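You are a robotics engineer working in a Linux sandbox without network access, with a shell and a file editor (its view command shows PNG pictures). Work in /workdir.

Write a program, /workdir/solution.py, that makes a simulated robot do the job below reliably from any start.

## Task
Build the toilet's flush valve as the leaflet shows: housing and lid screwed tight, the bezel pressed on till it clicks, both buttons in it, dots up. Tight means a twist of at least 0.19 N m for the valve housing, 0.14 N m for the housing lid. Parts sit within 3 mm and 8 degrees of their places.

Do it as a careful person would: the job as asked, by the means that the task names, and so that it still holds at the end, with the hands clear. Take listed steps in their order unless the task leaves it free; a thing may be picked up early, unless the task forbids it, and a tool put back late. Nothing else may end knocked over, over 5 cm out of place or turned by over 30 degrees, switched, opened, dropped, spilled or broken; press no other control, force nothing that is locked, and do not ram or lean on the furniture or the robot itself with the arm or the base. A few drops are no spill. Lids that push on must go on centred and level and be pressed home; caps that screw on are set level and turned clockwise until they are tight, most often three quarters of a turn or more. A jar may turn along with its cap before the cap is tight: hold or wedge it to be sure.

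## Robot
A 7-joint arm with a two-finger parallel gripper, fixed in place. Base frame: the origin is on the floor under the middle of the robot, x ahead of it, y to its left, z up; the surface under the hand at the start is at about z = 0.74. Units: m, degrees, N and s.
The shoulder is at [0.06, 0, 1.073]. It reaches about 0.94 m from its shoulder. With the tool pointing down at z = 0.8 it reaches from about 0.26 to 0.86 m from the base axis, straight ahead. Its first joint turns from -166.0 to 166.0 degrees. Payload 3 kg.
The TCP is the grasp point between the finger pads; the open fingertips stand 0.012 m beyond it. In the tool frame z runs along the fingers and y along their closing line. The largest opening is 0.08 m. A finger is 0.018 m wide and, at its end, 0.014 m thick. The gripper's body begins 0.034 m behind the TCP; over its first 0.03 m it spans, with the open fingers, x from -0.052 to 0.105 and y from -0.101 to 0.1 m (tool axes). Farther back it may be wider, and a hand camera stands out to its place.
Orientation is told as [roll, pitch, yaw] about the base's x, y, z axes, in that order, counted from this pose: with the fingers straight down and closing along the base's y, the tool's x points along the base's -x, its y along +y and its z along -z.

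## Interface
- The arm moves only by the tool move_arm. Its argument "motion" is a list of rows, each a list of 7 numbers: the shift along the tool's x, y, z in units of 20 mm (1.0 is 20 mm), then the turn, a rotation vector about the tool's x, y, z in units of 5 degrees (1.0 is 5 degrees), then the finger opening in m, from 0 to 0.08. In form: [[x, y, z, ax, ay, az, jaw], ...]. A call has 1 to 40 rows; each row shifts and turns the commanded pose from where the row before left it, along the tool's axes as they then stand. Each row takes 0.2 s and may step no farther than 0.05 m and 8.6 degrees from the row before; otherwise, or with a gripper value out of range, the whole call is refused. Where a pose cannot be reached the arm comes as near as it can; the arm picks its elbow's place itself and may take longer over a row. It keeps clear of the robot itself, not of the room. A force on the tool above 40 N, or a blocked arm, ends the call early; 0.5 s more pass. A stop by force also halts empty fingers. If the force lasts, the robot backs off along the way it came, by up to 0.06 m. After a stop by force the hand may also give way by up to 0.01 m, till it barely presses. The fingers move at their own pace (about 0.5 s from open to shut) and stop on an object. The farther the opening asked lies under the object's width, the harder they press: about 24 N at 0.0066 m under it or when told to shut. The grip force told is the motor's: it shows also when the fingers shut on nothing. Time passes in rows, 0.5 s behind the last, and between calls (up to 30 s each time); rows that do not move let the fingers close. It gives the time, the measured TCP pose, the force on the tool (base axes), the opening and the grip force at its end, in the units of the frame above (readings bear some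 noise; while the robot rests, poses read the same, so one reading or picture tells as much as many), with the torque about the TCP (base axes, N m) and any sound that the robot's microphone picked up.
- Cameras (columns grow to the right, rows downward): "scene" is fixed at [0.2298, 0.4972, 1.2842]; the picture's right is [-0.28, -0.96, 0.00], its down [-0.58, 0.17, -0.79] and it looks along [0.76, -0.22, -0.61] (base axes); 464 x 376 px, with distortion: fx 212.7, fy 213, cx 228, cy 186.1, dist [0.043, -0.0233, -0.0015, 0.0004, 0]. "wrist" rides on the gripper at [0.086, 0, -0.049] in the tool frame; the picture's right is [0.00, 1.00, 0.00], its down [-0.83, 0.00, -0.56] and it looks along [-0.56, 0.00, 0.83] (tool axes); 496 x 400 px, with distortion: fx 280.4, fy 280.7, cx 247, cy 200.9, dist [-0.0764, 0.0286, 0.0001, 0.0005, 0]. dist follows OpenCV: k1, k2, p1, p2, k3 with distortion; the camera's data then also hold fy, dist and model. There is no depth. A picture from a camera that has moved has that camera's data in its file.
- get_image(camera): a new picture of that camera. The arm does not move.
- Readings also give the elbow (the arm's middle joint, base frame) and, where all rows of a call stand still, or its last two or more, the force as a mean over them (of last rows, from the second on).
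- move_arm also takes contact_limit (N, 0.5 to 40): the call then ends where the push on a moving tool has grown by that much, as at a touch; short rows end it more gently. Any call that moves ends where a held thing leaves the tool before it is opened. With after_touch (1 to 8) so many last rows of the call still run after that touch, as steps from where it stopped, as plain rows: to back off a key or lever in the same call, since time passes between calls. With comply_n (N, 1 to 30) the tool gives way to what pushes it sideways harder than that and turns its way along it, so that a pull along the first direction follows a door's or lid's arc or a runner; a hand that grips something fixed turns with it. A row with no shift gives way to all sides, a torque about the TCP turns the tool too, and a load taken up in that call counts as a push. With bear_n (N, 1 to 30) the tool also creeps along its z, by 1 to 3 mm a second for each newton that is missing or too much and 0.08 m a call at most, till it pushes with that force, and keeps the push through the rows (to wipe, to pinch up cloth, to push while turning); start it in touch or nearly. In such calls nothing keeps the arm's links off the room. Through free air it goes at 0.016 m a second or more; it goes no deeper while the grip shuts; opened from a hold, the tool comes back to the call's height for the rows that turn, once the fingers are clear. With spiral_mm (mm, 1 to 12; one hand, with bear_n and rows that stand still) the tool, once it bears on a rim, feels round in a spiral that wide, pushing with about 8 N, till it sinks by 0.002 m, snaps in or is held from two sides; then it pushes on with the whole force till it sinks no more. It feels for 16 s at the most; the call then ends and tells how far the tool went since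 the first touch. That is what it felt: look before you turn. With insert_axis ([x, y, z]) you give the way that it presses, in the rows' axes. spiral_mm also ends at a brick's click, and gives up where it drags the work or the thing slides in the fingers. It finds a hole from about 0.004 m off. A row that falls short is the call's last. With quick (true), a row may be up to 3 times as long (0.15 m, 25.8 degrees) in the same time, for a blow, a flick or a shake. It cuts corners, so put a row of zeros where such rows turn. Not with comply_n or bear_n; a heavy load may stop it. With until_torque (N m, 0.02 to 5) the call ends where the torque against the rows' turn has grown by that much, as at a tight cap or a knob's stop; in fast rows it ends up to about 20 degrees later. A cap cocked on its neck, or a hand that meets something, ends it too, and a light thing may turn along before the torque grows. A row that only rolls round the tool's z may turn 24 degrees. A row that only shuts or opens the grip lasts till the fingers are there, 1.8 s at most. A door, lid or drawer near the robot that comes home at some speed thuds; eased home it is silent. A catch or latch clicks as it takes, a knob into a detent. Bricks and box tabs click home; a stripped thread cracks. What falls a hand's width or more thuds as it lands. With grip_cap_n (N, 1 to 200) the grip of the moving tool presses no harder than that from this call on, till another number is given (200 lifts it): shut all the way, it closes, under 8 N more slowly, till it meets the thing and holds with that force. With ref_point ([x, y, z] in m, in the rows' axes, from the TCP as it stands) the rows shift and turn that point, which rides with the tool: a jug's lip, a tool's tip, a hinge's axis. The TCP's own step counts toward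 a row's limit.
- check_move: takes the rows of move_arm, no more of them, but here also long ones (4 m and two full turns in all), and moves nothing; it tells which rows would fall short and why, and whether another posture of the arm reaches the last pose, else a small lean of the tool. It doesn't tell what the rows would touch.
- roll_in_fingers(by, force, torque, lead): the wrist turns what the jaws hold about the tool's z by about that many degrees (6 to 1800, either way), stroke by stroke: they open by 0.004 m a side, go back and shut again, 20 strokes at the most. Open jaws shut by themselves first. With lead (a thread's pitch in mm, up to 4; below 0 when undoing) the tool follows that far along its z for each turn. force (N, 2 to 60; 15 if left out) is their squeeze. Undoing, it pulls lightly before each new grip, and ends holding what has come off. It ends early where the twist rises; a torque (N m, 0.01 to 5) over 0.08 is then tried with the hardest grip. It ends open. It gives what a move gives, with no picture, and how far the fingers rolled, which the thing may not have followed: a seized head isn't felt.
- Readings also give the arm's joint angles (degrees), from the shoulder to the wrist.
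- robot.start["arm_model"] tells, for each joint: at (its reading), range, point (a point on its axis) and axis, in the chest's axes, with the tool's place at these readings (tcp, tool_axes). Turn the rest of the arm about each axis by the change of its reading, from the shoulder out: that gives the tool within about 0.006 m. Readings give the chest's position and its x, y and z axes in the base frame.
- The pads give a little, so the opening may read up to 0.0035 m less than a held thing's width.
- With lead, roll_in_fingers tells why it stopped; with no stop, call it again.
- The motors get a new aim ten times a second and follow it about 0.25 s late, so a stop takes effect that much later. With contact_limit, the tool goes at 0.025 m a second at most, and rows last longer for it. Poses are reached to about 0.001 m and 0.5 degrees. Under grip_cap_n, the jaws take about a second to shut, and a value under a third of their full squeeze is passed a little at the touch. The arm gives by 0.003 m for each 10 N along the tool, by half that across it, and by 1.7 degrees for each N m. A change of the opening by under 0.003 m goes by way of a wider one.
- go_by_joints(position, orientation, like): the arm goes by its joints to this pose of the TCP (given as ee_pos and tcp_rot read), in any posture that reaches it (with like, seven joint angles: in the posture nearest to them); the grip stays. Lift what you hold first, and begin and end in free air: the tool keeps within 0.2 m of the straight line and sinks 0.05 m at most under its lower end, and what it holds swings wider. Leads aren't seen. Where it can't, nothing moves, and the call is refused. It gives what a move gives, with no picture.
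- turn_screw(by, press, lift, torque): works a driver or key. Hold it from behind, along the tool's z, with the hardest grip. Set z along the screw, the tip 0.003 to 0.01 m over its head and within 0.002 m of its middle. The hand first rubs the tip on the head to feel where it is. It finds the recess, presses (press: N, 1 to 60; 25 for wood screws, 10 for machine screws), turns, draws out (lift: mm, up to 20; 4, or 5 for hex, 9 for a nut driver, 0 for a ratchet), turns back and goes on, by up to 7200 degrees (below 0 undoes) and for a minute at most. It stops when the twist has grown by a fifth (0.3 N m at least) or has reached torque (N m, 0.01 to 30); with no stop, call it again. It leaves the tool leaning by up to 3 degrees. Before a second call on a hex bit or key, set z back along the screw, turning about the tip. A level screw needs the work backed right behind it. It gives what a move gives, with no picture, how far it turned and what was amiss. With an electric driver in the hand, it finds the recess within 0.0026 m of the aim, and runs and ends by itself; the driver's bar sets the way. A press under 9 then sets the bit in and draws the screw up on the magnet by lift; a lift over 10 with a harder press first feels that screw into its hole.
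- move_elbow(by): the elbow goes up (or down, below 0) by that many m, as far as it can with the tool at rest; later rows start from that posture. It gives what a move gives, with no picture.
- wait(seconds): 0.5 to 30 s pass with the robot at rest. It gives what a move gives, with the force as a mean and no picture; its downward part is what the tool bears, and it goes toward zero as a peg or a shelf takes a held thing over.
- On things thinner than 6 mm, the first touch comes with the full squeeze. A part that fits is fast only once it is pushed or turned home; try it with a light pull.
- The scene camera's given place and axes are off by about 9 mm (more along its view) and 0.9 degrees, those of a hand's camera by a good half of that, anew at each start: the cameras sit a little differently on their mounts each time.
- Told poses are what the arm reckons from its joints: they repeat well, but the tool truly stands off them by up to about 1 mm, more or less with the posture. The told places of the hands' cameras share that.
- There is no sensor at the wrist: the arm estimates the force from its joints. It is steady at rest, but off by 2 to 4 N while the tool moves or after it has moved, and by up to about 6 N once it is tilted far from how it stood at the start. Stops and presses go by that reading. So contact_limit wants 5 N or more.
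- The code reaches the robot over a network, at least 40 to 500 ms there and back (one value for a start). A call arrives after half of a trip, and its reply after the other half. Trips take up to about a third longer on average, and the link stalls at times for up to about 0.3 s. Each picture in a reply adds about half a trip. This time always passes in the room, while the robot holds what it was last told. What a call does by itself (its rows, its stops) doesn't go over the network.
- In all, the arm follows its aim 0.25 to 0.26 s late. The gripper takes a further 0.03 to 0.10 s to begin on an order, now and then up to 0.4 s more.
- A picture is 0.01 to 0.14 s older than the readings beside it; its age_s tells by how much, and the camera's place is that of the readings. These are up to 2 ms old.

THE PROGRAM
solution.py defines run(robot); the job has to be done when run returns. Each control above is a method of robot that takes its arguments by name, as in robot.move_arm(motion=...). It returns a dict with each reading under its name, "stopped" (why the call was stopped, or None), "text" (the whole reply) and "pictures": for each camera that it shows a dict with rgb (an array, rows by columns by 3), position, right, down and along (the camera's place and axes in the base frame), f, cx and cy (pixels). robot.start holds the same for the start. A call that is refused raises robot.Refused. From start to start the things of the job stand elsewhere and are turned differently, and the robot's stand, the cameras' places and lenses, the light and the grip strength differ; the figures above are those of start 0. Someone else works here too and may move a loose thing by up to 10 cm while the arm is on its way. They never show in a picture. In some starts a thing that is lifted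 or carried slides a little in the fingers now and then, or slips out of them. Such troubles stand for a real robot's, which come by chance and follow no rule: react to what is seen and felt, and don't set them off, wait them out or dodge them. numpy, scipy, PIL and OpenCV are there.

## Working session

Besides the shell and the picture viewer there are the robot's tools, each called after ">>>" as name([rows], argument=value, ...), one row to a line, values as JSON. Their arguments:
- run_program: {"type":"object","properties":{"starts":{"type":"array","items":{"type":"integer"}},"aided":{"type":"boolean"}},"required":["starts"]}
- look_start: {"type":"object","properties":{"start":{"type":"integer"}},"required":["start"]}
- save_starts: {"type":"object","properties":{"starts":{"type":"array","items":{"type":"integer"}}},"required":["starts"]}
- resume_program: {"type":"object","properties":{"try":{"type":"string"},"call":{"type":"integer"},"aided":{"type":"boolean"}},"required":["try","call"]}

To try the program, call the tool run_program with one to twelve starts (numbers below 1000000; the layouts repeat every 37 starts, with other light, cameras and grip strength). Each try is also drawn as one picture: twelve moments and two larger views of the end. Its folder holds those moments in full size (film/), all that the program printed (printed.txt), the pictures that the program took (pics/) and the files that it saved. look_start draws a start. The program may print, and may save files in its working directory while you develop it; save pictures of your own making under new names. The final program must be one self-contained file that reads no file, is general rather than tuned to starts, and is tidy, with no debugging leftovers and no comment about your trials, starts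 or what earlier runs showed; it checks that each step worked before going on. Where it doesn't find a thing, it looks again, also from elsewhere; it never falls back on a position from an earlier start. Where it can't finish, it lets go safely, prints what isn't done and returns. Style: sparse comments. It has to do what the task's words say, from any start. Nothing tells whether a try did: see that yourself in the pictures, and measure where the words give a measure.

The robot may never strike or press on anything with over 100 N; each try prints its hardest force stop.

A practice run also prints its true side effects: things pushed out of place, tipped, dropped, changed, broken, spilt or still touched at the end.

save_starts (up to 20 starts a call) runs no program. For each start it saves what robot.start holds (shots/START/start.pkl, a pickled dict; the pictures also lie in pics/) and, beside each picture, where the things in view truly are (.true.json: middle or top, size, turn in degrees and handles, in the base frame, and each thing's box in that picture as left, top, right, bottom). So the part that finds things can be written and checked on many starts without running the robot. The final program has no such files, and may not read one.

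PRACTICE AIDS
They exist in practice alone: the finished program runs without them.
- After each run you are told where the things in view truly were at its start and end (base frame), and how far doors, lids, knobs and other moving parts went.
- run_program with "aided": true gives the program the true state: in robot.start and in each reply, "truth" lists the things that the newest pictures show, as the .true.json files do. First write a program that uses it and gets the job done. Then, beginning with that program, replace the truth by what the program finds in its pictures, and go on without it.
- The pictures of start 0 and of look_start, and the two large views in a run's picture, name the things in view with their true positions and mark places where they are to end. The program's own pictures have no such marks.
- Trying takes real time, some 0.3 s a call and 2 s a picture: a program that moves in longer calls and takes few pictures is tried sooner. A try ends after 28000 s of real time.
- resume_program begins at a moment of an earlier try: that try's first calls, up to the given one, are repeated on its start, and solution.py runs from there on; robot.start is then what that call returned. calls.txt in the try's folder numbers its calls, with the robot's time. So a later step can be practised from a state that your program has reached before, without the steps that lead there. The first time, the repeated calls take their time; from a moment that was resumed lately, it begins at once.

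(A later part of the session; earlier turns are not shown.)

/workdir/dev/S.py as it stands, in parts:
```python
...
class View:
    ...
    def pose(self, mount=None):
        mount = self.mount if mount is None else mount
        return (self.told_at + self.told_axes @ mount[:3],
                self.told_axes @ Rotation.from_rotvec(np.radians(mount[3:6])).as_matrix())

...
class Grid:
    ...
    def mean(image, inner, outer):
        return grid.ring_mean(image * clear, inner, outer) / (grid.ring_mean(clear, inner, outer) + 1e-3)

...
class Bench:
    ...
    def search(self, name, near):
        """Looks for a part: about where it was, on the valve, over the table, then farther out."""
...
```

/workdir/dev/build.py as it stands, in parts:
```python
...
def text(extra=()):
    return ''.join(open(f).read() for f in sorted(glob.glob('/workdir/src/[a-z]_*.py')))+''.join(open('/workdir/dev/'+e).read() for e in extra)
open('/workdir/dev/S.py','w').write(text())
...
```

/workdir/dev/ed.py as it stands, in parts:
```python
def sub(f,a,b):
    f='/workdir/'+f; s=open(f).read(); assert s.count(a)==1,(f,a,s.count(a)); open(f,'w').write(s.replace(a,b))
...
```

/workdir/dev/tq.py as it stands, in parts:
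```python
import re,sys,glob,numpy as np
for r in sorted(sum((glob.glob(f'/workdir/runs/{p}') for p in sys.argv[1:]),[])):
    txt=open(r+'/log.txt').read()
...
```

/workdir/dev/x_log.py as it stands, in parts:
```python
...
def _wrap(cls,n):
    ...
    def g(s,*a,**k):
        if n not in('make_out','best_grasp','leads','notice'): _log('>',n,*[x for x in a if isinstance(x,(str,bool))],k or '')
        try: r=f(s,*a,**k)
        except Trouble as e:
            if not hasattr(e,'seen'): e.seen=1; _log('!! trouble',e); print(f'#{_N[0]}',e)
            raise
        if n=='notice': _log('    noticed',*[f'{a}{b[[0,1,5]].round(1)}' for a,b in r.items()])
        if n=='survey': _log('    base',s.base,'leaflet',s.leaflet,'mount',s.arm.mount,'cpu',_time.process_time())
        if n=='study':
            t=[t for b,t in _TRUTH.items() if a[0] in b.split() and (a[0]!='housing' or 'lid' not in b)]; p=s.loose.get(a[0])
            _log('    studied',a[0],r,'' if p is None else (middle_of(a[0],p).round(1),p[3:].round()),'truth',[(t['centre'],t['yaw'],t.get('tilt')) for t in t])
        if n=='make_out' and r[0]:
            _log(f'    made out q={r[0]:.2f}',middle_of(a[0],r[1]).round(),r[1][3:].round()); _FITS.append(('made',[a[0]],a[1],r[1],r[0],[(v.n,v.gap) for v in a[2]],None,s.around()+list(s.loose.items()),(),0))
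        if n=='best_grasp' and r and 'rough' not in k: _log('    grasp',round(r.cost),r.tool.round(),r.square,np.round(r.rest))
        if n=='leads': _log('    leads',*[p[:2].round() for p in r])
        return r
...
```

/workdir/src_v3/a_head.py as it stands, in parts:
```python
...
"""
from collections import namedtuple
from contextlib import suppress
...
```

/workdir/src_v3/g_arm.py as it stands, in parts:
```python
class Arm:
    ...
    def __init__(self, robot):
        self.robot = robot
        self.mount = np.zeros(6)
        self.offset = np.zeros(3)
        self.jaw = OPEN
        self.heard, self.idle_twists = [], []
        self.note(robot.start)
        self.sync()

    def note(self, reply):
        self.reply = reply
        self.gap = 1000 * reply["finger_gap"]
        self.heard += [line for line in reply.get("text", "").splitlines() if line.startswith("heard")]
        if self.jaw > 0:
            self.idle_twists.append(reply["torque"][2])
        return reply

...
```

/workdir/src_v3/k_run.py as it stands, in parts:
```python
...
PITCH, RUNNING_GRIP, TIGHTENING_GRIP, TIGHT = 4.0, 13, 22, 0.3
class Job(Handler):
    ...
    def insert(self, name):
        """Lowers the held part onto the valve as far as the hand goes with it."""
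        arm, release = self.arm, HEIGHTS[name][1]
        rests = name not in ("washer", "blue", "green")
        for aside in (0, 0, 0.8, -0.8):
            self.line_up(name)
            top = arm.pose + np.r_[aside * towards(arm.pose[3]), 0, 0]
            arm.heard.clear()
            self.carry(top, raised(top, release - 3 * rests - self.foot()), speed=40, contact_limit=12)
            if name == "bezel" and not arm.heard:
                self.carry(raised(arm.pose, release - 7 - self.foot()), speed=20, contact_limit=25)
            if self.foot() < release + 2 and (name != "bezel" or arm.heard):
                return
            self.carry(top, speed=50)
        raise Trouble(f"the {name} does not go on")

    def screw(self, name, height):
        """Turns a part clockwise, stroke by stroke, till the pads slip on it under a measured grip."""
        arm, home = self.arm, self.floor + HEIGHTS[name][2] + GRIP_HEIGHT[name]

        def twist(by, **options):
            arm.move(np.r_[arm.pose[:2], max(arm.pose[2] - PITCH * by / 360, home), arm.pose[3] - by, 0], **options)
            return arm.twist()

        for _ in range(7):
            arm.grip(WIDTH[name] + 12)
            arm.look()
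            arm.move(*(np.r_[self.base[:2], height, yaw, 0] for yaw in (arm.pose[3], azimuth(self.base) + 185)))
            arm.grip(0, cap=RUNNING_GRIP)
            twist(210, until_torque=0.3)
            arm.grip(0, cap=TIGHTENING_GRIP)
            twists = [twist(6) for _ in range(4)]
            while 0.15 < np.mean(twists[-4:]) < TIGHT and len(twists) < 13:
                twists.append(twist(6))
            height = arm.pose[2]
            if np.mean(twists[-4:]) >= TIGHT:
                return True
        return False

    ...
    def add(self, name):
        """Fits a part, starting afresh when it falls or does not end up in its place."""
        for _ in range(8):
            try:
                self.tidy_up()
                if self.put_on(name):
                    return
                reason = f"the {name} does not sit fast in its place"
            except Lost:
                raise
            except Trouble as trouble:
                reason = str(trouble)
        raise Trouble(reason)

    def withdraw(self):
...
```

View /workdir/view/end037.png

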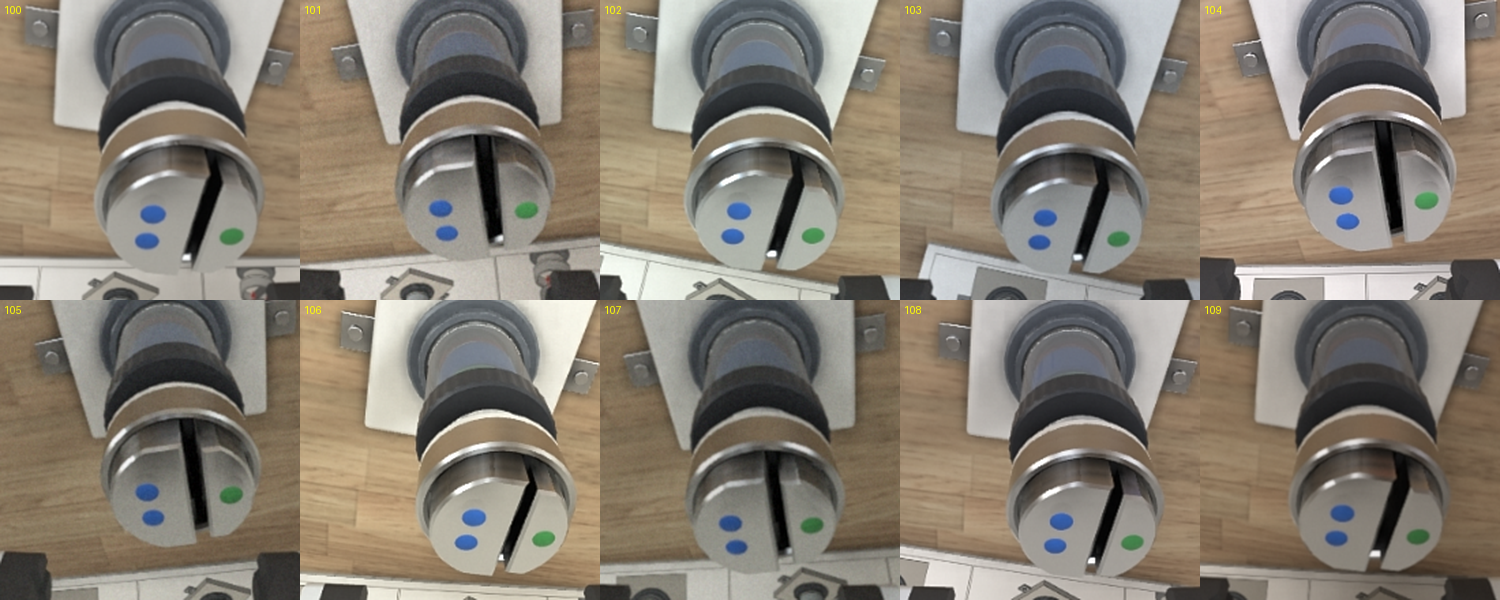

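```bash
cd /workdir/runs; grep -h -o "heard[^|]*" 02[4-9]*/log.txt 03*/log.txt | sed 's/[0-9.]\+/N/g' | sort | uniq -c | sort -rn | head -12; grep -h -B1 -A1 "heard: snap" 027_*/log.txt | cut -c1-210 | head -12; grep -h -A22 "> screw housing" 036_start69/log.txt 035_start64/log.txt | cut -c1-190 | tail -16
```

```text
     46 heard: snap
     40 heard: thud
      7 heard: thud 
      4 heard: snap 
      1 heard: thud, thud, thud
      1 heard: thud, thud
  #320 t=489 mv1  [599.4 100.7 916. ] [   0.    0. -161.] F [ 0. -0.  1.] Tz 0.14 gap 53.1 35.9 
  #321 t=491 mv5 {'contact_limit': 12} [599.  100.5 892.6] [  -0.    0. -161.] F [-1.  1.  8.] Tz -0.02 gap 53.1 36.0 heard: snap
  #322 t=493 stay {'grip_cap_n': 200} [599.  100.5 892.7] [  -0.    0. -161.] F [-0.  1.  1.] Tz 0.02 gap 67.2 0.0 
--
  #349 t=561 mv1  [650.  200.3 915.1] [ -0.   0. -15.] F [-0.  0. -0.] Tz 0.0 gap 52.9 36.1 
  #350 t=563 mv5 {'contact_limit': 12} [650.2 200.5 892.1] [ -0.   0. -15.] F [-4. -0.  6.] Tz 0.05 gap 52.9 36.2 heard: snap
  #351 t=564 stay {'grip_cap_n': 200} [650.1 200.4 892.2] [ -0.   0. -15.] F [-0.  1.  0.] Tz -0.09 gap 66.7 0.2 
--
  #337 t=582 mv1  [749.2  98.9 914.7] [  0.   0. -89.] F [-2.  0.  1.] Tz 0.15 gap 53.4 27.8 
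  #338 t=584 mv5 {'contact_limit': 12} [749.7  99.2 891. ] [  0.   0. -89.] F [2. 0. 7.] Tz 0.23 gap 53.4 26.4 heard: snap
  #339 t=586 stay {'grip_cap_n': 200} [749.8  99.2 891.1] [  0.   0. -89.] F [ 1. -0.  1.] Tz 0.12 gap 67.4 0.1 
--
  #295 t=532 mv1  [600.1  -0.4 838.6] [  0.   0. -38.] F [ 2. -4. -2.] Tz 0.24 gap 55.6 19.0 
  #296 t=533 mv1  [600.1  -0.4 838.5] [  0.   0. -43.] F [-0. -4.  2.] Tz 0.21 gap 55.6 18.8 
  #297 t=534 mv1  [600.1  -0.4 838.5] [  0.   0. -49.] F [-2. -4.  2.] Tz 0.07 gap 55.6 19.1 
  #298 t=535 stay {'grip_cap_n': 200} [600.    0.3 838.1] [  0.   0. -49.] F [-0. -0.  0.] Tz 0.09 gap 67.7 0.2 
  #301 t=544 mv31  [599.7   0.4 840.6] [   0.    0. -175.] F [ 0. -2. -2.] Tz 0.08 gap 67.7 0.0 
  #302 t=547 stay {'grip_cap_n': 13} [599.6  -0.4 840.8] [   0.   -0. -175.] F [-0. -3. -1.] Tz 0.16 gap 54.9 12.3 
  #303 t=553 mv27 {'until_torque': 0.3} [600.4  -0.4 838.5] [ -0.   0. -25.] F [ 1. -3. -2.] Tz 0.16 gap 54.9 12.3 
  #304 t=555 stay {'grip_cap_n': 22} [600.4  -0.4 838.5] [ -0.   0. -26.] F [ 2. -2. -0.] Tz 0.24 gap 54.9 19.3 
  #305 t=556 mv1  [600.4  -0.4 838.4] [ -0.   0. -31.] F [ 2. -3. -2.] Tz 0.13 gap 54.9 18.7 
  #306 t=557 mv1  [600.4  -0.5 838.3] [ -0.   0. -37.] F [ 2. -4. -1.] Tz 0.24 gap 54.9 18.9 
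  #307 t=558 mv1  [600.3  -0.5 838.3] [ -0.   0. -43.] F [ 2. -4.  0.] Tz 0.22 gap 54.9 18.6 
  #308 t=560 mv1  [600.3  -0.5 838.2] [ -0.   0. -49.] F [ 1. -4. -1.] Tz 0.09 gap 54.9 19.0 
  #309 t=561 stay {'grip_cap_n': 200} [599.8   0.  840.6] [ -0.   0. -49.] F [-1. -3. -1.] Tz 0.05 gap 67.9 0.0 
  #312 t=570 mv31  [599.9   0.1 840.7] [   0.    0. -175.] F [1. 0. 1.] Tz 0.05 gap 67.9 0.0 
  #313 t=572 stay {'grip_cap_n': 13} [599.9  -0.5 840.8] [   0.    0. -175.] F [ 1. -2.  0.] Tz 0.08 gap 55.6 11.8 
  #314 t=576 mv27 {'until_torque': 0.3} [599.9   0.  840.6] [ -0.   0. 111.] F [-1. -0. -1.] Tz -0.17 gap 54.9 11.7 stopped in row 10: the torque grew by the amount asked; the commanded pose
```

```bash
cd /workdir/dev; cat > /tmp/t.py <<'EOF'
import sys; sys.path.insert(0,'/workdir/dev')
from ed import *
sub('src/g_arm.py','self.heard, self.idle_twists = [], []','self.clicked, self.idle_twists = False, []')
sub('src/g_arm.py','''        self.heard += [line for line in reply.get("text", "").splitlines() if line.startswith("heard")]
''','''        self.clicked |= bool(re.search("heard:.*(snap|click)", reply.get("text", "")))
''')
sub('src/a_head.py','from collections import','import re\nfrom collections import')
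sub('src/k_run.py','arm.heard.clear()','arm.clicked = False')
sub('src/k_run.py','and not arm.heard:','and not arm.clicked:')
sub('src/k_run.py','or arm.heard):','or arm.clicked):')
sub('src/k_run.py','''            height = arm.pose[2]
            if np.mean(twists[-4:]) >= TIGHT:
                return True
''','''            height, reached = arm.pose[2], np.mean(twists[-4:])
            if reached >= TIGHT:
                print(f"The {name} is tight at {reached:.2f} N m.")
                return True
''')
sub('src/k_run.py','''                reason = str(trouble)
''','''                reason = str(trouble)
            print(f"Setback: {reason}.")
''')
EOF
python3 /tmp/t.py; grep -n "heard" ../src/*.py x_log.py; sed -i "s/_log('!! trouble',e); print(f'#{_N\[0\]}',e)/_log('!! trouble',e)/" x_log.py; python3 build.py x_log.py; python3 -c "import S"
```

```text
../src/g_arm.py:18:        self.clicked |= bool(re.search("heard:.*(snap|click)", reply.get("text", "")))
```

>>> run_program(starts=[110,111,112,113,114,115,116,117,118,119,120,121])

```text
start 110: the program ran to its end; ended at 811 s after 497 calls; force stops 0; side effects: none; picture: runs/038_start110/film.png
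truly, at the start (base frame, m): seal washer middle [0.728, 0.326, 0.744], turned -140.0 degrees; overflow tube middle [0.598, 0.014, 0.784], turned -59.0 degrees; blue float middle [0.556, 0.477, 0.755], turned 172.0 degrees; green float middle [0.507, -0.05, 0.75], turned -41.0 degrees; large flush button middle [0.48, 0.221, 0.753], turned 66.0 degrees; small flush button middle [0.696, 0.584, 0.753], turned -140.0 degrees; valve housing middle [0.685, -0.031, 0.786], turned -19.0 degrees; housing lid middle [0.606, 0.349, 0.757], turned 62.0 degrees; button bezel middle [0.582, 0.557, 0.757], turned -121.0 degrees
truly, at the end (base frame, m): seal washer middle [0.601, 0.199, 0.774], turned -138.0 degrees; blue float middle [0.601, 0.2, 0.798], turned 176.0 degrees; green float middle [0.601, 0.2, 0.823], turned -38.0 degrees; large flush button middle [0.6, 0.19, 0.892], turned -90.0 degrees; small flush button middle [0.601, 0.215, 0.892], turned -90.0 degrees; valve housing middle [0.6, 0.2, 0.806], turned 159.0 degrees; housing lid middle [0.6, 0.2, 0.857], turned 53.0 degrees; button bezel middle [0.6, 0.2, 0.878], turned -90.0 degrees
The housing is tight at 0.42 N m.
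The lid is tight at 0.54 N m.
Setback: the large slipped out.
The valve is built.

start 111: the program ran to its end; ended at 1101 s after 672 calls; force stops 0; side effects: none; picture: runs/038_start111/film.png
truly, at the start (base frame, m): seal washer middle [0.584, 0.014, 0.744], turned 7.0 degrees; overflow tube middle [0.637, 0.313, 0.784], turned -166.0 degrees; blue float middle [0.546, 0.518, 0.755], turned -157.0 degrees; green float middle [0.557, 0.272, 0.75], turned -138.0 degrees; large flush button middle [0.777, -0.094, 0.753], turned -15.0 degrees; small flush button middle [0.639, 0.376, 0.753], turned -132.0 degrees; valve housing middle [0.778, -0.008, 0.786], turned 154.0 degrees; housing lid middle [0.783, 0.217, 0.757], turned 145.0 degrees; button bezel middle [0.775, 0.363, 0.757], turned 35.0 degrees
truly, at the end (base frame, m): seal washer middle [0.65, 0.15, 0.774], turned 17.0 degrees; overflow tube middle [0.65, 0.15, 0.822], turned -166.0 degrees; blue float middle [0.651, 0.15, 0.798], turned -49.0 degrees; green float middle [0.65, 0.149, 0.823], turned 149.0 degrees; large flush button middle [0.651, 0.14, 0.892], turned -88.0 degrees; small flush button middle [0.65, 0.165, 0.892], turned -90.0 degrees; valve housing middle [0.65, 0.15, 0.806], turned -26.0 degrees; housing lid middle [0.65, 0.15, 0.857], turned 163.0 degrees; button bezel middle [0.65, 0.15, 0.878], turned -90.0 degrees
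Setback: the blue slipped out.
Setback: the green slipped out.
The housing is tight at 0.61 N m.
The lid is tight at 0.42 N m.
The valve is built.

start 112: the program ran to its end; ended at 624 s after 418 calls; force stops 0; side effects: none; picture: runs/038_start112/film.png
truly, at the start (base frame, m): seal washer middle [0.471, 0.227, 0.744], turned -152.0 degrees; overflow tube middle [0.698, -0.116, 0.784], turned -83.0 degrees; blue float middle [0.43, 0.32, 0.755], turned -129.0 degrees; green float middle [0.728, 0.053, 0.75], turned -13.0 degrees; large flush button middle [0.597, -0.214, 0.753], turned -151.0 degrees; small flush button middle [0.638, 0.219, 0.753], turned 178.0 degrees; valve housing middle [0.38, 0.14, 0.786], turned 13.0 degrees; housing lid middle [0.545, -0.116, 0.757], turned -160.0 degrees; button bezel middle [0.578, 0.226, 0.757], turned -12.0 degrees
truly, at the end (base frame, m): seal washer middle [0.6, 0.1, 0.774], turned -151.0 degrees; blue float middle [0.6, 0.1, 0.798], turned -129.0 degrees; green float middle [0.6, 0.1, 0.823], turned -11.0 degrees; large flush button middle [0.6, 0.09, 0.892], turned -89.0 degrees; small flush button middle [0.6, 0.116, 0.892], turned -90.0 degrees; valve housing middle [0.6, 0.1, 0.806], turned -165.0 degrees; housing lid middle [0.6, 0.1, 0.857], turned -160.0 degrees; button bezel middle [0.6, 0.1, 0.878], turned -90.0 degrees
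The housing is tight at 0.53 N m.
The lid is tight at 0.45 N m.
The valve is built.

start 113: the program ran to its end; ended at 855 s after 490 calls; force stops 0; side effects: none; picture: runs/038_start113/film.png
truly, at the start (base frame, m): seal washer middle [0.721, 0.498, 0.744], turned 104.0 degrees; overflow tube middle [0.61, -0.036, 0.784], turned -15.0 degrees; blue float middle [0.672, 0.269, 0.755], turned -107.0 degrees; green float middle [0.546, -0.178, 0.75], turned 15.0 degrees; large flush button middle [0.587, -0.102, 0.753], turned -102.0 degrees; small flush button middle [0.712, 0.394, 0.753], turned -165.0 degrees; valve housing middle [0.491, -0.008, 0.786], turned 145.0 degrees; housing lid middle [0.458, 0.224, 0.757], turned 149.0 degrees; button bezel middle [0.687, 0.134, 0.757], turned 19.0 degrees
truly, at the end (base frame, m): seal washer middle [0.6, 0.1, 0.774], turned 177.0 degrees; blue float middle [0.601, 0.1, 0.798], turned -105.0 degrees; green float middle [0.601, 0.1, 0.823], turned 15.0 degrees; large flush button middle [0.6, 0.09, 0.892], turned -90.0 degrees; small flush button middle [0.6, 0.115, 0.892], turned -90.0 degrees; valve housing middle [0.6, 0.1, 0.806], turned -33.0 degrees; housing lid middle [0.6, 0.1, 0.857], turned 150.0 degrees; button bezel middle [0.6, 0.1, 0.878], turned -90.0 degrees
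The housing is tight at 0.43 N m.
The lid is tight at 0.58 N m.
Setback: the bezel slipped out.
The valve is built.

start 114: the program ran to its end; ended at 580 s after 404 calls; force stops 0; side effects: none; picture: runs/038_start114/film.png
truly, at the start (base frame, m): seal washer middle [0.725, 0.175, 0.744], turned 167.0 degrees; overflow tube middle [0.674, 0.271, 0.784], turned 20.0 degrees; blue float middle [0.512, 0.252, 0.755], turned 67.0 degrees; green float middle [0.618, -0.143, 0.75], turned -101.0 degrees; large flush button middle [0.717, -0.034, 0.753], turned 72.0 degrees; small flush button middle [0.507, 0.416, 0.753], turned 48.0 degrees; valve housing middle [0.473, 0.097, 0.786], turned -161.0 degrees; housing lid middle [0.779, -0.194, 0.757], turned 167.0 degrees; button bezel middle [0.752, 0.332, 0.757], turned 112.0 degrees
truly, at the end (base frame, m): seal washer middle [0.6, 0.1, 0.774], turned 157.0 degrees; blue float middle [0.6, 0.101, 0.798], turned 69.0 degrees; green float middle [0.6, 0.1, 0.823], turned -101.0 degrees; large flush button middle [0.6, 0.09, 0.892], turned -90.0 degrees; small flush button middle [0.6, 0.115, 0.892], turned -90.0 degrees; valve housing middle [0.6, 0.1, 0.806], turned 18.0 degrees; housing lid middle [0.6, 0.1, 0.857], turned 167.0 degrees; button bezel middle [0.6, 0.1, 0.878], turned -90.0 degrees
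The housing is tight at 0.40 N m.
The lid is tight at 0.41 N m.
The valve is built.

start 115: the program ran to its end; ended at 1049 s after 645 calls; force stops 0; side effects: none; picture: runs/038_start115/film.png
truly, at the start (base frame, m): seal washer middle [0.508, 0.317, 0.744], turned -15.0 degrees; overflow tube middle [0.548, 0.421, 0.784], turned -130.0 degrees; blue float middle [0.638, 0.422, 0.755], turned -142.0 degrees; green float middle [0.509, 0.134, 0.75], turned 74.0 degrees; large flush button middle [0.736, -0.033, 0.753], turned 114.0 degrees; small flush button middle [0.659, 0.603, 0.753], turned 70.0 degrees; valve housing middle [0.763, 0.343, 0.786], turned -69.0 degrees; housing lid middle [0.542, -0.079, 0.757], turned -86.0 degrees; button bezel middle [0.624, 0.532, 0.757], turned -97.0 degrees
truly, at the end (base frame, m): seal washer middle [0.6, 0.251, 0.774], turned -15.0 degrees; blue float middle [0.6, 0.25, 0.798], turned -143.0 degrees; green float middle [0.599, 0.25, 0.823], turned 72.0 degrees; large flush button middle [0.601, 0.24, 0.892], turned -89.0 degrees; small flush button middle [0.6, 0.265, 0.892], turned -89.0 degrees; valve housing middle [0.6, 0.25, 0.806], turned 132.0 degrees; housing lid middle [0.6, 0.25, 0.857], turned -51.0 degrees; button bezel middle [0.6, 0.25, 0.878], turned -90.0 degrees
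Setback: the small slipped out.
The housing is tight at 0.47 N m.
The lid is tight at 0.32 N m.
Setback: the lid does not sit fast in its place.
The lid is tight at 0.37 N m.
Setback: the small slipped out.
The valve is built.

start 116: the program ran to its end; ended at 693 s after 434 calls; force stops 0; side effects: none; picture: runs/038_start116/film.png
truly, at the start (base frame, m): seal washer middle [0.533, 0.216, 0.744], turned 9.0 degrees; overflow tube middle [0.603, 0.061, 0.784], turned 46.0 degrees; blue float middle [0.715, 0.05, 0.755], turned 165.0 degrees; green float middle [0.774, 0.13, 0.75], turned 67.0 degrees; large flush button middle [0.726, -0.058, 0.753], turned 116.0 degrees; small flush button middle [0.669, 0.575, 0.753], turned -50.0 degrees; valve housing middle [0.609, 0.439, 0.786], turned -120.0 degrees; housing lid middle [0.424, 0.058, 0.757], turned 75.0 degrees; button bezel middle [0.782, 0.264, 0.757], turned -25.0 degrees
truly, at the end (base frame, m): seal washer middle [0.649, 0.2, 0.774], turned 8.0 degrees; blue float middle [0.65, 0.201, 0.798], turned 164.0 degrees; green float middle [0.65, 0.2, 0.823], turned 66.0 degrees; large flush button middle [0.65, 0.19, 0.892], turned -89.0 degrees; small flush button middle [0.65, 0.214, 0.892], turned -90.0 degrees; valve housing middle [0.65, 0.2, 0.806], turned 60.0 degrees; housing lid middle [0.65, 0.2, 0.857], turned 75.0 degrees; button bezel middle [0.65, 0.2, 0.878], turned -90.0 degrees
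The housing is tight at 0.41 N m.
The lid is tight at 0.58 N m.
The valve is built.

start 117: the program ran to its end; ended at 617 s after 425 calls; force stops 0; side effects: none; picture: runs/038_start117/film.png
truly, at the start (base frame, m): seal washer middle [0.659, 0.432, 0.744], turned -17.0 degrees; overflow tube middle [0.81, -0.027, 0.784], turned -87.0 degrees; blue float middle [0.601, 0.252, 0.755], turned 31.0 degrees; green float middle [0.627, 0.089, 0.75], turned 38.0 degrees; large flush button middle [0.836, -0.111, 0.753], turned 148.0 degrees; small flush button middle [0.539, 0.35, 0.753], turned -76.0 degrees; valve housing middle [0.796, 0.46, 0.786], turned 48.0 degrees; housing lid middle [0.741, -0.208, 0.757], turned 112.0 degrees; button bezel middle [0.729, 0.246, 0.757], turned 49.0 degrees
truly, at the end (base frame, m): seal washer middle [0.75, 0.1, 0.774], turned -25.0 degrees; overflow tube middle [0.75, 0.1, 0.822], turned -87.0 degrees; blue float middle [0.751, 0.1, 0.798], turned 29.0 degrees; green float middle [0.751, 0.1, 0.823], turned 37.0 degrees; large flush button middle [0.75, 0.091, 0.892], turned -89.0 degrees; small flush button middle [0.75, 0.115, 0.892], turned -90.0 degrees; valve housing middle [0.75, 0.1, 0.806], turned -120.0 degrees; housing lid middle [0.75, 0.1, 0.857], turned 112.0 degrees; button bezel middle [0.75, 0.1, 0.878], turned -90.0 degrees
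The housing is tight at 0.32 N m.
The lid is tight at 0.40 N m.
The valve is built.

start 118: the program ran to its end; ended at 714 s after 438 calls; force stops 0; side effects: none; picture: runs/038_start118/film.png
truly, at the start (base frame, m): seal washer middle [0.708, 0.45, 0.744], turned 68.0 degrees; overflow tube middle [0.404, 0.218, 0.784], turned 106.0 degrees; blue float middle [0.626, 0.331, 0.755], turned 149.0 degrees; green float middle [0.7, 0.08, 0.75], turned 82.0 degrees; large flush button middle [0.761, 0.105, 0.753], turned -30.0 degrees; small flush button middle [0.617, 0.569, 0.753], turned -130.0 degrees; valve housing middle [0.474, 0.302, 0.786], turned 38.0 degrees; housing lid middle [0.474, -0.121, 0.757], turned -72.0 degrees; button bezel middle [0.705, 0.316, 0.757], turned 7.0 degrees
truly, at the end (base frame, m): seal washer middle [0.6, 0.201, 0.774], turned 69.0 degrees; blue float middle [0.6, 0.2, 0.798], turned 149.0 degrees; green float middle [0.599, 0.2, 0.823], turned 81.0 degrees; large flush button middle [0.6, 0.19, 0.892], turned -90.0 degrees; small flush button middle [0.6, 0.215, 0.892], turned -91.0 degrees; valve housing middle [0.6, 0.2, 0.806], turned -143.0 degrees; housing lid middle [0.6, 0.2, 0.857], turned -69.0 degrees; button bezel middle [0.6, 0.2, 0.878], turned -90.0 degrees
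The housing is tight at 0.43 N m.
The lid is tight at 0.54 N m.
The valve is built.

start 119: the program ran to its end; ended at 658 s after 425 calls; force stops 0; side effects: none; picture: runs/038_start119/film.png
truly, at the start (base frame, m): seal washer middle [0.609, 0.311, 0.744], turned -69.0 degrees; overflow tube middle [0.483, -0.001, 0.784], turned 117.0 degrees; blue float middle [0.675, 0.232, 0.755], turned 29.0 degrees; green float middle [0.462, 0.212, 0.75], turned 147.0 degrees; large flush button middle [0.713, 0.047, 0.753], turned -175.0 degrees; small flush button middle [0.767, 0.101, 0.753], turned 66.0 degrees; valve housing middle [0.622, -0.086, 0.786], turned 123.0 degrees; housing lid middle [0.524, -0.209, 0.757], turned 86.0 degrees; button bezel middle [0.719, 0.435, 0.757], turned -144.0 degrees
truly, at the end (base frame, m): seal washer middle [0.6, 0.1, 0.774], turned -69.0 degrees; blue float middle [0.6, 0.101, 0.798], turned 30.0 degrees; green float middle [0.6, 0.1, 0.823], turned 144.0 degrees; large flush button middle [0.6, 0.09, 0.892], turned -90.0 degrees; small flush button middle [0.6, 0.115, 0.892], turned -89.0 degrees; valve housing middle [0.6, 0.1, 0.806], turned -58.0 degrees; housing lid middle [0.6, 0.1, 0.857], turned 86.0 degrees; button bezel middle [0.6, 0.1, 0.878], turned -90.0 degrees
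The housing is tight at 0.44 N m.
The lid is tight at 0.56 N m.
The valve is built.

start 120: the program ran to its end; ended at 593 s after 395 calls; force stops 0; side effects: none; picture: runs/038_start120/film.png
truly, at the start (base frame, m): seal washer middle [0.613, -0.06, 0.744], turned -80.0 degrees; overflow tube middle [0.433, 0.064, 0.784], turned -115.0 degrees; blue float middle [0.505, 0.09, 0.755], turned 103.0 degrees; green float middle [0.469, -0.141, 0.75], turned -11.0 degrees; large flush button middle [0.418, -0.224, 0.753], turned -29.0 degrees; small flush button middle [0.584, 0.28, 0.753], turned 59.0 degrees; valve housing middle [0.7, 0.271, 0.786], turned 137.0 degrees; housing lid middle [0.662, -0.257, 0.757], turned 61.0 degrees; button bezel middle [0.473, 0.316, 0.757], turned 130.0 degrees
truly, at the end (base frame, m): seal washer middle [0.6, 0.099, 0.774], turned -79.0 degrees; blue float middle [0.6, 0.099, 0.798], turned 102.0 degrees; green float middle [0.6, 0.099, 0.823], turned -11.0 degrees; large flush button middle [0.601, 0.09, 0.892], turned -90.0 degrees; small flush button middle [0.6, 0.115, 0.892], turned -89.0 degrees; valve housing middle [0.6, 0.1, 0.806], turned -46.0 degrees; housing lid middle [0.6, 0.1, 0.857], turned 60.0 degrees; button bezel middle [0.6, 0.1, 0.878], turned -90.0 degrees
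The housing is tight at 0.42 N m.
The lid is tight at 0.43 N m.
The valve is built.

start 121: the program ran to its end; ended at 1041 s after 568 calls; force stops 0; side effects: none; picture: runs/038_start121/film.png
truly, at the start (base frame, m): seal washer middle [0.482, 0.049, 0.744], turned -38.0 degrees; overflow tube middle [0.682, 0.029, 0.784], turned 95.0 degrees; blue float middle [0.453, 0.248, 0.755], turned -174.0 degrees; green float middle [0.737, 0.279, 0.75], turned -79.0 degrees; large flush button middle [0.619, -0.035, 0.753], turned 77.0 degrees; small flush button middle [0.759, 0.352, 0.753], turned 45.0 degrees; valve housing middle [0.472, 0.432, 0.786], turned 41.0 degrees; housing lid middle [0.562, -0.172, 0.757], turned -72.0 degrees; button bezel middle [0.507, 0.33, 0.757], turned -155.0 degrees
truly, at the end (base frame, m): seal washer middle [0.599, 0.15, 0.774], turned -39.0 degrees; blue float middle [0.6, 0.15, 0.798], turned -177.0 degrees; green float middle [0.6, 0.15, 0.823], turned -82.0 degrees; large flush button middle [0.6, 0.14, 0.892], turned -90.0 degrees; small flush button middle [0.6, 0.165, 0.892], turned -90.0 degrees; valve housing middle [0.6, 0.15, 0.806], turned -140.0 degrees; housing lid middle [0.6, 0.15, 0.857], turned -71.0 degrees; button bezel middle [0.6, 0.15, 0.878], turned -90.0 degrees
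The housing is tight at 0.39 N m.
The lid is tight at 0.44 N m.
The valve is built.
```

```bash
cd /workdir/runs; f(){ awk "/> screw $2/{p=1} /> add /{p=0} p" $1/log.txt | grep -v "^    [ng]" | sed -e "s/{'grip_cap_n': /{/; s/{'until_torque': /{u/; s/  */ /g" | cut -c1-125; }; f 038_start115 lid | tail -34; echo; f 038_start117 housing | tail -22
```

```text
 #423 t=677 mv1 [599.9 250.2 853.4] [ 0. 0. -24.] F [-1. 0. 2.] Tz 0.05 gap 57.5 19.4 
 #424 t=678 stay {200} [600.2 250.3 852.1] [ 0. 0. -24.] F [ 0. 1. -0.] Tz 0.08 gap 71.4 0.1 
 #427 t=686 mv31 [600.3 250.1 856.7] [ 0. -0. -150.] F [ 1. 0. -1.] Tz 0.12 gap 71.4 0.0 
 #428 t=688 stay {13} [600.1 250.3 856.6] [ 0. 0. -150.] F [-1. 1. -0.] Tz 0.12 gap 58.2 13.2 
 #429 t=695 mv27 {u0.3} [600. 250.1 854.5] [ 0. 0. -0.] F [ 1. 0. -3.] Tz 0.08 gap 58.2 13.0 
 #430 t=697 stay {22} [600. 250.1 854.5] [ 0. 0. -0.] F [ 0. 1. -6.] Tz 0.0 gap 58.2 19.1 
 #431 t=698 mv1 [600. 250.2 854.5] [ 0. 0. -6.] F [-1. 1. -6.] Tz -0.07 gap 58.2 19.6 
 #432 t=699 mv1 [600. 250.1 854.4] [ 0. 0. -12.] F [-2. 2. -6.] Tz 0.05 gap 58.2 19.3 
 #433 t=699 mv1 [600. 250.1 854.4] [ 0. 0. -18.] F [ 0. -0. -7.] Tz 0.16 gap 58.2 19.3 
 #434 t=700 mv1 [600. 250.1 854.3] [ 0. 0. -24.] F [-1. 0. -7.] Tz 0.09 gap 58.2 19.4 
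 #435 t=703 stay {200} [600.1 250.3 852.3] [ 0. 0. -24.] F [-2. -0. 0.] Tz 0.1 gap 71.2 0.1 
 #438 t=711 mv31 [600.3 250.8 858.6] [ 0. 0. -150.] F [-1. 0. -1.] Tz 0.12 gap 71.2 0.1 
 #439 t=714 stay {13} [600.4 250.5 859. ] [ 0. 0. -150.] F [-2. 1. -1.] Tz 0.04 gap 57.7 13.0 
 #440 t=720 mv27 {u0.3} [599.8 250.2 857.5] [-0. 0. -0.] F [ 0. 1. -4.] Tz 0.08 gap 57.6 13.3 
 #441 t=722 stay {22} [599.9 250.2 857.6] [-0. 0. 0.] F [-1. 1. -6.] Tz 0.12 gap 57.5 19.1 
 #442 t=723 mv1 [599.9 250.2 857.7] [-0. 0. -6.] F [-1. 1. -6.] Tz 0.03 gap 57.5 19.4 
 #443 t=724 mv1 [599.9 250.3 857.7] [ -0. 0. -12.] F [-2. 0. -4.] Tz 0.0 gap 57.5 19.2 
 #444 t=725 mv1 [599.8 250.3 857.7] [ -0. 0. -18.] F [-2. 0. -4.] Tz 0.04 gap 57.5 19.0 
 #445 t=725 mv1 [599.8 250.3 857.6] [ -0. 0. -24.] F [-1. -1. -3.] Tz 0.2 gap 57.5 19.2 
 #446 t=728 stay {200} [600.1 250.7 859.2] [ -0. 0. -24.] F [-0. 0. 1.] Tz 0.14 gap 71.4 0.0 
 #449 t=735 mv31 [599.7 250.3 855.6] [ 0. 0. -150.] F [-1. 0. -0.] Tz 0.12 gap 71.4 0.1 
 #450 t=738 stay {13} [599.8 250.2 855.7] [ 0. 0. -150.] F [-0. -0. 0.] Tz 0.06 gap 58.1 12.6 
 #451 t=740 mv27 {u0.3} [599.6 250.2 855.7] [ 0. -0. -175.] F [-1. 0. -1.] Tz 0.08 gap 57.5 10.5 stopped in row 4: the torque
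 #452 t=742 stay {22} [599.6 250.2 855.7] [ 0. -0. -175.] F [-1. 1. -0.] Tz 0.02 gap 57.3 19.8 
 #453 t=743 mv1 [599.7 250.2 855.8] [ 0. -0. -180.] F [-0. -1. -0.] Tz 0.63 gap 57.8 21.5 
 #454 t=744 mv1 [599.9 250.2 855.8] [ 0. -0. 174.] F [1. 0. 0.] Tz 0.47 gap 58.2 19.2 
 #455 t=745 mv1 [599.6 250.3 855.8] [ -0. -0. 167.] F [-1. 1. -0.] Tz 0.19 gap 57.8 18.8 
 #456 t=746 mv1 [599.5 250.3 855.7] [ 0. -0. 162.] F [-2. 0. 1.] Tz 0.51 gap 57.3 19.0 
 #457 t=748 stay {200} [599.5 250.3 855.7] [ 0. -0. 161.] F [-1. 1. 0.] Tz 0.05 gap 71.2 0.1 
 #458 t=749 mv3 [599.8 250.2 909.4] [ 0. -0. 161.] F [-1. -1. -2.] Tz 0.1 gap 71.2 0.1 
> inspect lid 
 #459 t=750 mv3 [600.5 251.2 909.2] [ 0. -0. 161.] F [-2. 0. -0.] Tz 0.09 gap 71.2 0.1 
 #462 t=755 mv15 [600.3 250. 910.1] [-0. -0. 61.] F [-1. 1. 0.] Tz -0.07 gap 71.2 0.1 
 fit@inspect #464 ['lid'] d [-0.09 0.18 0.52 0. 0. 0. ] q=0.44

 #228 t=331 stay {22} [749.8 100.1 840.2] [ 0. 0. 150.] F [-0. 1. 1.] Tz 0.33 gap 55.3 19.8 
 #229 t=332 mv1 [749.8 100.1 840.2] [ 0. 0. 144.] F [2. 1. 1.] Tz 0.27 gap 55.3 19.6 
 #230 t=332 mv1 [749.8 100.1 840.1] [ 0. 0. 138.] F [2. 2. 0.] Tz 0.2 gap 55.3 19.7 
 #231 t=333 mv1 [749.9 100.2 840.1] [ 0. 0. 132.] F [-0. 0. 1.] Tz 0.18 gap 55.3 20.3 
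 #232 t=335 mv1 [749.9 100.2 840. ] [ 0. 0. 126.] F [ 0. 1. -1.] Tz 0.15 gap 55.3 20.5 
 #233 t=337 stay {200} [749.5 99.8 840.7] [ 0. 0. 126.] F [-0. 1. 2.] Tz 0.18 gap 68.3 0.0 
 #236 t=340 mv10 [750.2 99.9 840.8] [ -0. 0. -167.] F [-0. 1. 1.] Tz 0.2 gap 68.3 0.1 
 #237 t=343 stay {13} [749.7 99.9 840.8] [ 0. 0. -167.] F [-0. 1. 2.] Tz 0.2 gap 55.3 12.2 
 #238 t=350 mv27 {u0.3} [750.4 99.9 838.8] [ 0. 0. -17.] F [ 0. 1. -3.] Tz 0.12 gap 55.3 12.3 
 #239 t=352 stay {22} [750.4 99.8 838.8] [ -0. 0. -17.] F [-0. 0. -7.] Tz 0.17 gap 55.3 19.8 
 #240 t=353 mv1 [750.4 99.8 838.7] [ -0. 0. -23.] F [-1. -0. -8.] Tz 0.25 gap 55.3 19.8 
 #241 t=354 mv1 [750.4 99.8 838.7] [ -0. 0. -29.] F [-0. 0. -8.] Tz 0.23 gap 55.3 19.7 
 #242 t=354 mv1 [750.4 99.8 838.6] [ -0. 0. -34.] F [-2. -0. -7.] Tz 0.31 gap 55.3 20.1 
 #243 t=355 mv1 [750.4 99.8 838.5] [ -0. 0. -40.] F [-2. -0. -8.] Tz 0.3 gap 55.3 19.8 
 #244 t=356 mv1 [750.4 99.7 839. ] [ 0. 0. -46.] F [-1. 1. -8.] Tz 0.51 gap 55.5 20.9 
 #245 t=357 mv1 [750.4 99.4 840.8] [ 0. 0. -52.] F [-2. 0. -3.] Tz 0.42 gap 55.5 21.5 
 #246 t=359 stay {200} [750.4 99.4 841.3] [ 0. 0. -53.] F [-1. 1. 1.] Tz 0.13 gap 69.5 0.1 
 #247 t=360 mv4 [749.5 99.1 901.9] [ 0. 0. -53.] F [-0. 1. 1.] Tz 0.16 gap 69.5 0.0 
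> inspect housing 
 #249 t=363 move_elbow {'by': 0.3} [749.9 99.2 902. ] [ 0. 0. -53.] F [0. 1. 1.] Tz 0.02 gap 69.5 0.0 out of reach, approache
 #252 t=367 mv15 [750.7 99. 901.9] [ 0. 0. 47.] F [-0. 1. 1.] Tz 0.0 gap 69.5 0.0 
 fit@inspect #254 ['housing'] d [ 0.15 0.35 -0.01 -0. 0. -0. ] q=0.53
```

```bash
cd /workdir/dev; cat tq.py | head -40
```

```text
import re,sys,glob,numpy as np
for r in sorted(sum((glob.glob(f'/workdir/runs/{p}') for p in sys.argv[1:]),[])):
    txt=open(r+'/log.txt').read()
    for m in list(re.finditer(r'> screw (\w+) \n(.*?)\n> inspect',txt,re.S))[:2]:
        out=[]
        for l in m[2].split('\n'):
            t=re.search(r'Tz (\S+)',l)
            if not t: continue
            t=round(100*float(t[1]))
            if "'grip_cap_n': 200" in l: out.append(f'| o{t}')
            elif "until_torque" in l: out.append(f'run{t}'+('!' if 'torque' in l.split('gap')[1] else ''))
            elif ' mv1 ' in l: out.append(f'{t}')
        print(r.split('/')[-1][4:],m[1][:3],' '.join(out)[:210])
```

```bash
cd /workdir/dev; python3 tq.py "038_*"; cd ../runs; f(){ awk "/> insert $2/{p=1} /> add /{p=0} p" $1/log.txt | grep -v "^    [ng]" | sed -e "s/{'grip_cap_n': /{/; s/{'until_torque': /{u/; s/  */ /g" | cut -c1-125; }; f 038_start115 lid | sed -n 8,42p
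```

```text
start110 hou | o9 run1 10 13 14 11 | o10 run8 7 13 4 11 | o7 run-10! 65 47 23 70 | o-2
start110 lid | o2 run7 9 8 3 9 | o10 run1 1 1 -1 6 | o10 run13 -3 -5 8 24 | o18 run-9! 40 73 80 57 | o4
start111 hou | o-9 run-35 -20 -15 -24 -15 | o-24 run-5 -20 -4 -10 -14 | o-20 run-5! 49 65 46 45 | o-1
start111 lid | o2 run-10 -15 -9 -7 -2 | o5 run-9 -2 -16 -11 -6 | o-8 run-8 -9 -14 -4 -5 | o-9 run2! 28 25 67 55 | o5
start112 hou | o9 run-20 -6 9 -6 13 | o-3 run-1 7 0 -14 2 | o3 run-36! 39 66 68 27 | o-2
start112 lid | o1 run-5 9 9 -9 -4 | o2 run-1 12 8 -8 6 | o10 run10 -10 -6 18 10 | o-12 run-6! 24 62 55 43 | o-5
start113 hou | o-12 run2 9 9 10 10 | o11 run25! 13 -3 4 7 | o5 run6! 17 45 27 47 93 | o20
start113 lid | o9 run6 10 17 22 11 | o13 run5 1 25 21 -2 | o0 run16 17 38 19 19 | o9 run-23! 72 58 57 83 | o1
start114 hou | o3 run0 -1 -8 -4 -1 | o-7 run-9 -3 -15 -6 -3 | o-13 run-20! 50 32 6 49 | o-10
start114 lid | o-10 run-15 -17 3 6 -1 | o5 run-4 2 9 0 -6 | o5 run8 0 1 4 9 | o-1 run-9! 36 29 7 59 | o-13
start115 hou | o13 run1 -7 5 15 -11 | o0 run4 5 -1 12 5 | o9 run-2! 70 48 27 55 | o1
start115 lid | o-2 run-9! 46 29 19 50 | o-8
start116 hou | o-12 run-2 -5 1 -2 6 | o3 run-16 -6 -5 -6 -4 | o-4 run-28! 44 27 18 48 | o-16
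start116 lid | o2 run-13 0 1 -3 -3 | o-5 run-5 -1 -5 -6 2 | o-1 run1 -1 2 7 14 | o6 run-10! 63 43 22 87 | o1
start117 hou | o5 run-3 -3 -7 7 6 | o2 run29! 27 20 18 15 | o18 run12 25 23 31 30 51 42 | o13
start117 lid | o1 run12 21 22 6 1 | o2 run22 28 14 4 5 | o7 run11! 9 2 5 -3 | o4 run-4! 31 31 76 36 | o7
start118 hou | o12 run12 10 10 15 15 | o15 run3 3 0 14 9 | o7 run-14! 64 42 26 76 | o9
start118 lid | o2 run1 7 -1 10 3 | o2 run1 4 7 7 0 | o6 run-4 1 8 6 10 | o4 run7! 74 47 43 76 | o-12
start119 hou | o0 run7 16 3 13 10 | o3 run-11 4 5 7 -2 | o-3 run-29! 43 31 46 55 | o-9
start119 lid | o4 run-2 12 8 7 -5 | o-4 run8 3 9 -3 -3 | o-4 run6 4 0 -2 11 | o8 run-22! 60 29 71 73 | o6
start120 hou | o-3 run-7 -1 -3 -2 5 | o-7 run-2 -1 2 5 4 | o-3 run-18! 56 30 6 58 | o2
start120 lid | o8 run1 5 6 4 4 | o3 run-10 3 -4 3 0 | o8 run0 3 6 14 9 | o-4 run-23! 37 17 52 59 | o6
start121 hou | o0 run7 5 -7 -3 0 | o-3 run6 6 3 7 8 | o5 run-23! 61 43 24 22 | o6
start121 lid | o6 run-3 -8 -5 2 1 | o5 run16 17 10 7 5 | o1 run8 5 8 14 13 | o2 run1! 52 31 47 60 | o11
 fit@slid #325 ['lid'] d [-0.47 -0.35 -2.62 -0. 3.82 0. ] q=0.26
 fit@slid #325 ['lid'] d [ 1.65 0.49 2.3 -0. 3.21 -0. ] q=0.25
 fit@slid #325 ['lid'] d [-3.5 -1.25 -0.86 -0. 7.25 -0. ] q=0.17
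 fit@line_up #325 ['base'] d [ 0.3 0.14 0. -0. -0. -0. ] q=0.47
 #326 t=529 mv2 [598.1 249.3 913.6] [-0. -4. 20.] F [-1. 0. 0.] Tz -0.04 gap 30.6 33.3 
 fit@look_at_hold #328 ['lid'] d [ 0.02 -0.09 0. -0. 0. -0. ] q=0.26
 fit@slid #328 ['lid'] d [-0.06 -0.15 0.04 0. 0.08 0. ] q=0.26
 fit@slid #328 ['lid'] d [-1.94 -0.8 2.79 -0. 0.77 -0. ] q=0.23
 fit@line_up #328 ['base'] d [ 0.15 -0.06 0. -0. -0. -0. ] q=0.44
 #329 t=531 mv1 [598.8 250.2 913.1] [ 0. -3. 20.] F [-1. -0. -0.] Tz 0.21 gap 30.6 32.7 
 fit@look_at_hold #331 ['lid'] d [ 0.03 -0.01 0.01 0. 0. -0. ] q=0.25
 fit@slid #331 ['lid'] d [-0.17 -0.11 0.09 -0. 0.2 -0. ] q=0.25
 fit@slid #331 ['lid'] d [ 1.97 0.81 1.17 0. -0.57 0. ] q=0.26
 fit@line_up #331 ['base'] d [ 0.33 0.09 0. -0. -0. -0. ] q=0.47
 #332 t=533 mv1 [598.4 248.9 913.6] [ 0. -3. 20.] F [-0. 2. 0.] Tz -0.03 gap 30.6 33.3 
 fit@look_at_hold #334 ['lid'] d [ 0.02 -0.04 0.01 -0. 0. -0. ] q=0.25
 fit@slid #334 ['lid'] d [-0.11 -0.11 0.06 -0. 0.11 -0. ] q=0.25
 fit@slid #334 ['lid'] d [ 2.17 0.75 1.09 0. -0.68 -0. ] q=0.25
 fit@line_up #334 ['base'] d [ 0.29 0.12 0. -0. -0. -0. ] q=0.44
 #335 t=535 mv1 [598.3 250.5 913.4] [ 0. -4. 20.] F [ 0. -2. 0.] Tz -0.05 gap 30.6 33.3 
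 #336 t=537 mv6 {'contact_limit': 12} [598.8 250.6 886.6] [-0. -4. 20.] F [-0. 1. 2.] Tz 0.09 gap 30.6 32.6 stopped in row 6:
 #337 t=538 mv3 [597.4 248.8 912.6] [ 0. -3. 20.] F [ 0. 1. -1.] Tz -0.04 gap 30.6 32.5 
 #338 t=540 mv3 [597.5 248.9 925.2] [ 0. -3. 20.] F [1. 1. 0.] Tz -0.03 gap 30.6 33.0 
 fit@look_at_hold #340 ['lid'] d [ 0.33 0.09 0.09 -0. -0.02 -0. ] q=0.23
 fit@slid #340 ['lid'] d [ 0.04 -0.16 0.33 0. -1.07 -0. ] q=0.25
 fit@slid #340 ['lid'] d [ 1.89 0.58 1.52 0. -1. -0. ] q=0.25
 fit@line_up #340 ['base'] d [ 0.38 0.07 0. -0. -0. -0. ] q=0.48
 #341 t=542 mv2 [599. 249.3 913.3] [ 0. -4. 20.] F [0. 0. 0.] Tz 0.12 gap 30.6 33.4 
 fit@look_at_hold #343 ['lid'] d [ 0.28 0.12 0.09 -0. -0.02 -0. ] q=0.24
 fit@slid #343 ['lid'] d [ 0.04 -0.08 0.32 0. -1.09 -0. ] q=0.27
 fit@slid #343 ['lid'] d [ 2.19 0.72 1.44 0. -1.85 -0. ] q=0.26
 fit@line_up #343 ['base'] d [ 0.19 0.22 0. -0. -0. -0. ] q=0.45
 #344 t=544 mv1 [597.9 250.1 913.5] [-0. -4. 20.] F [-0. 1. 0.] Tz 0.02 gap 30.6 33.2 
 fit@look_at_hold #346 ['lid'] d [ 0.33 0.02 0.09 -0. -0.02 -0. ] q=0.22
 fit@slid #346 ['lid'] d [-0.01 -0.31 0.37 0. -0.98 -0. ] q=0.27
```

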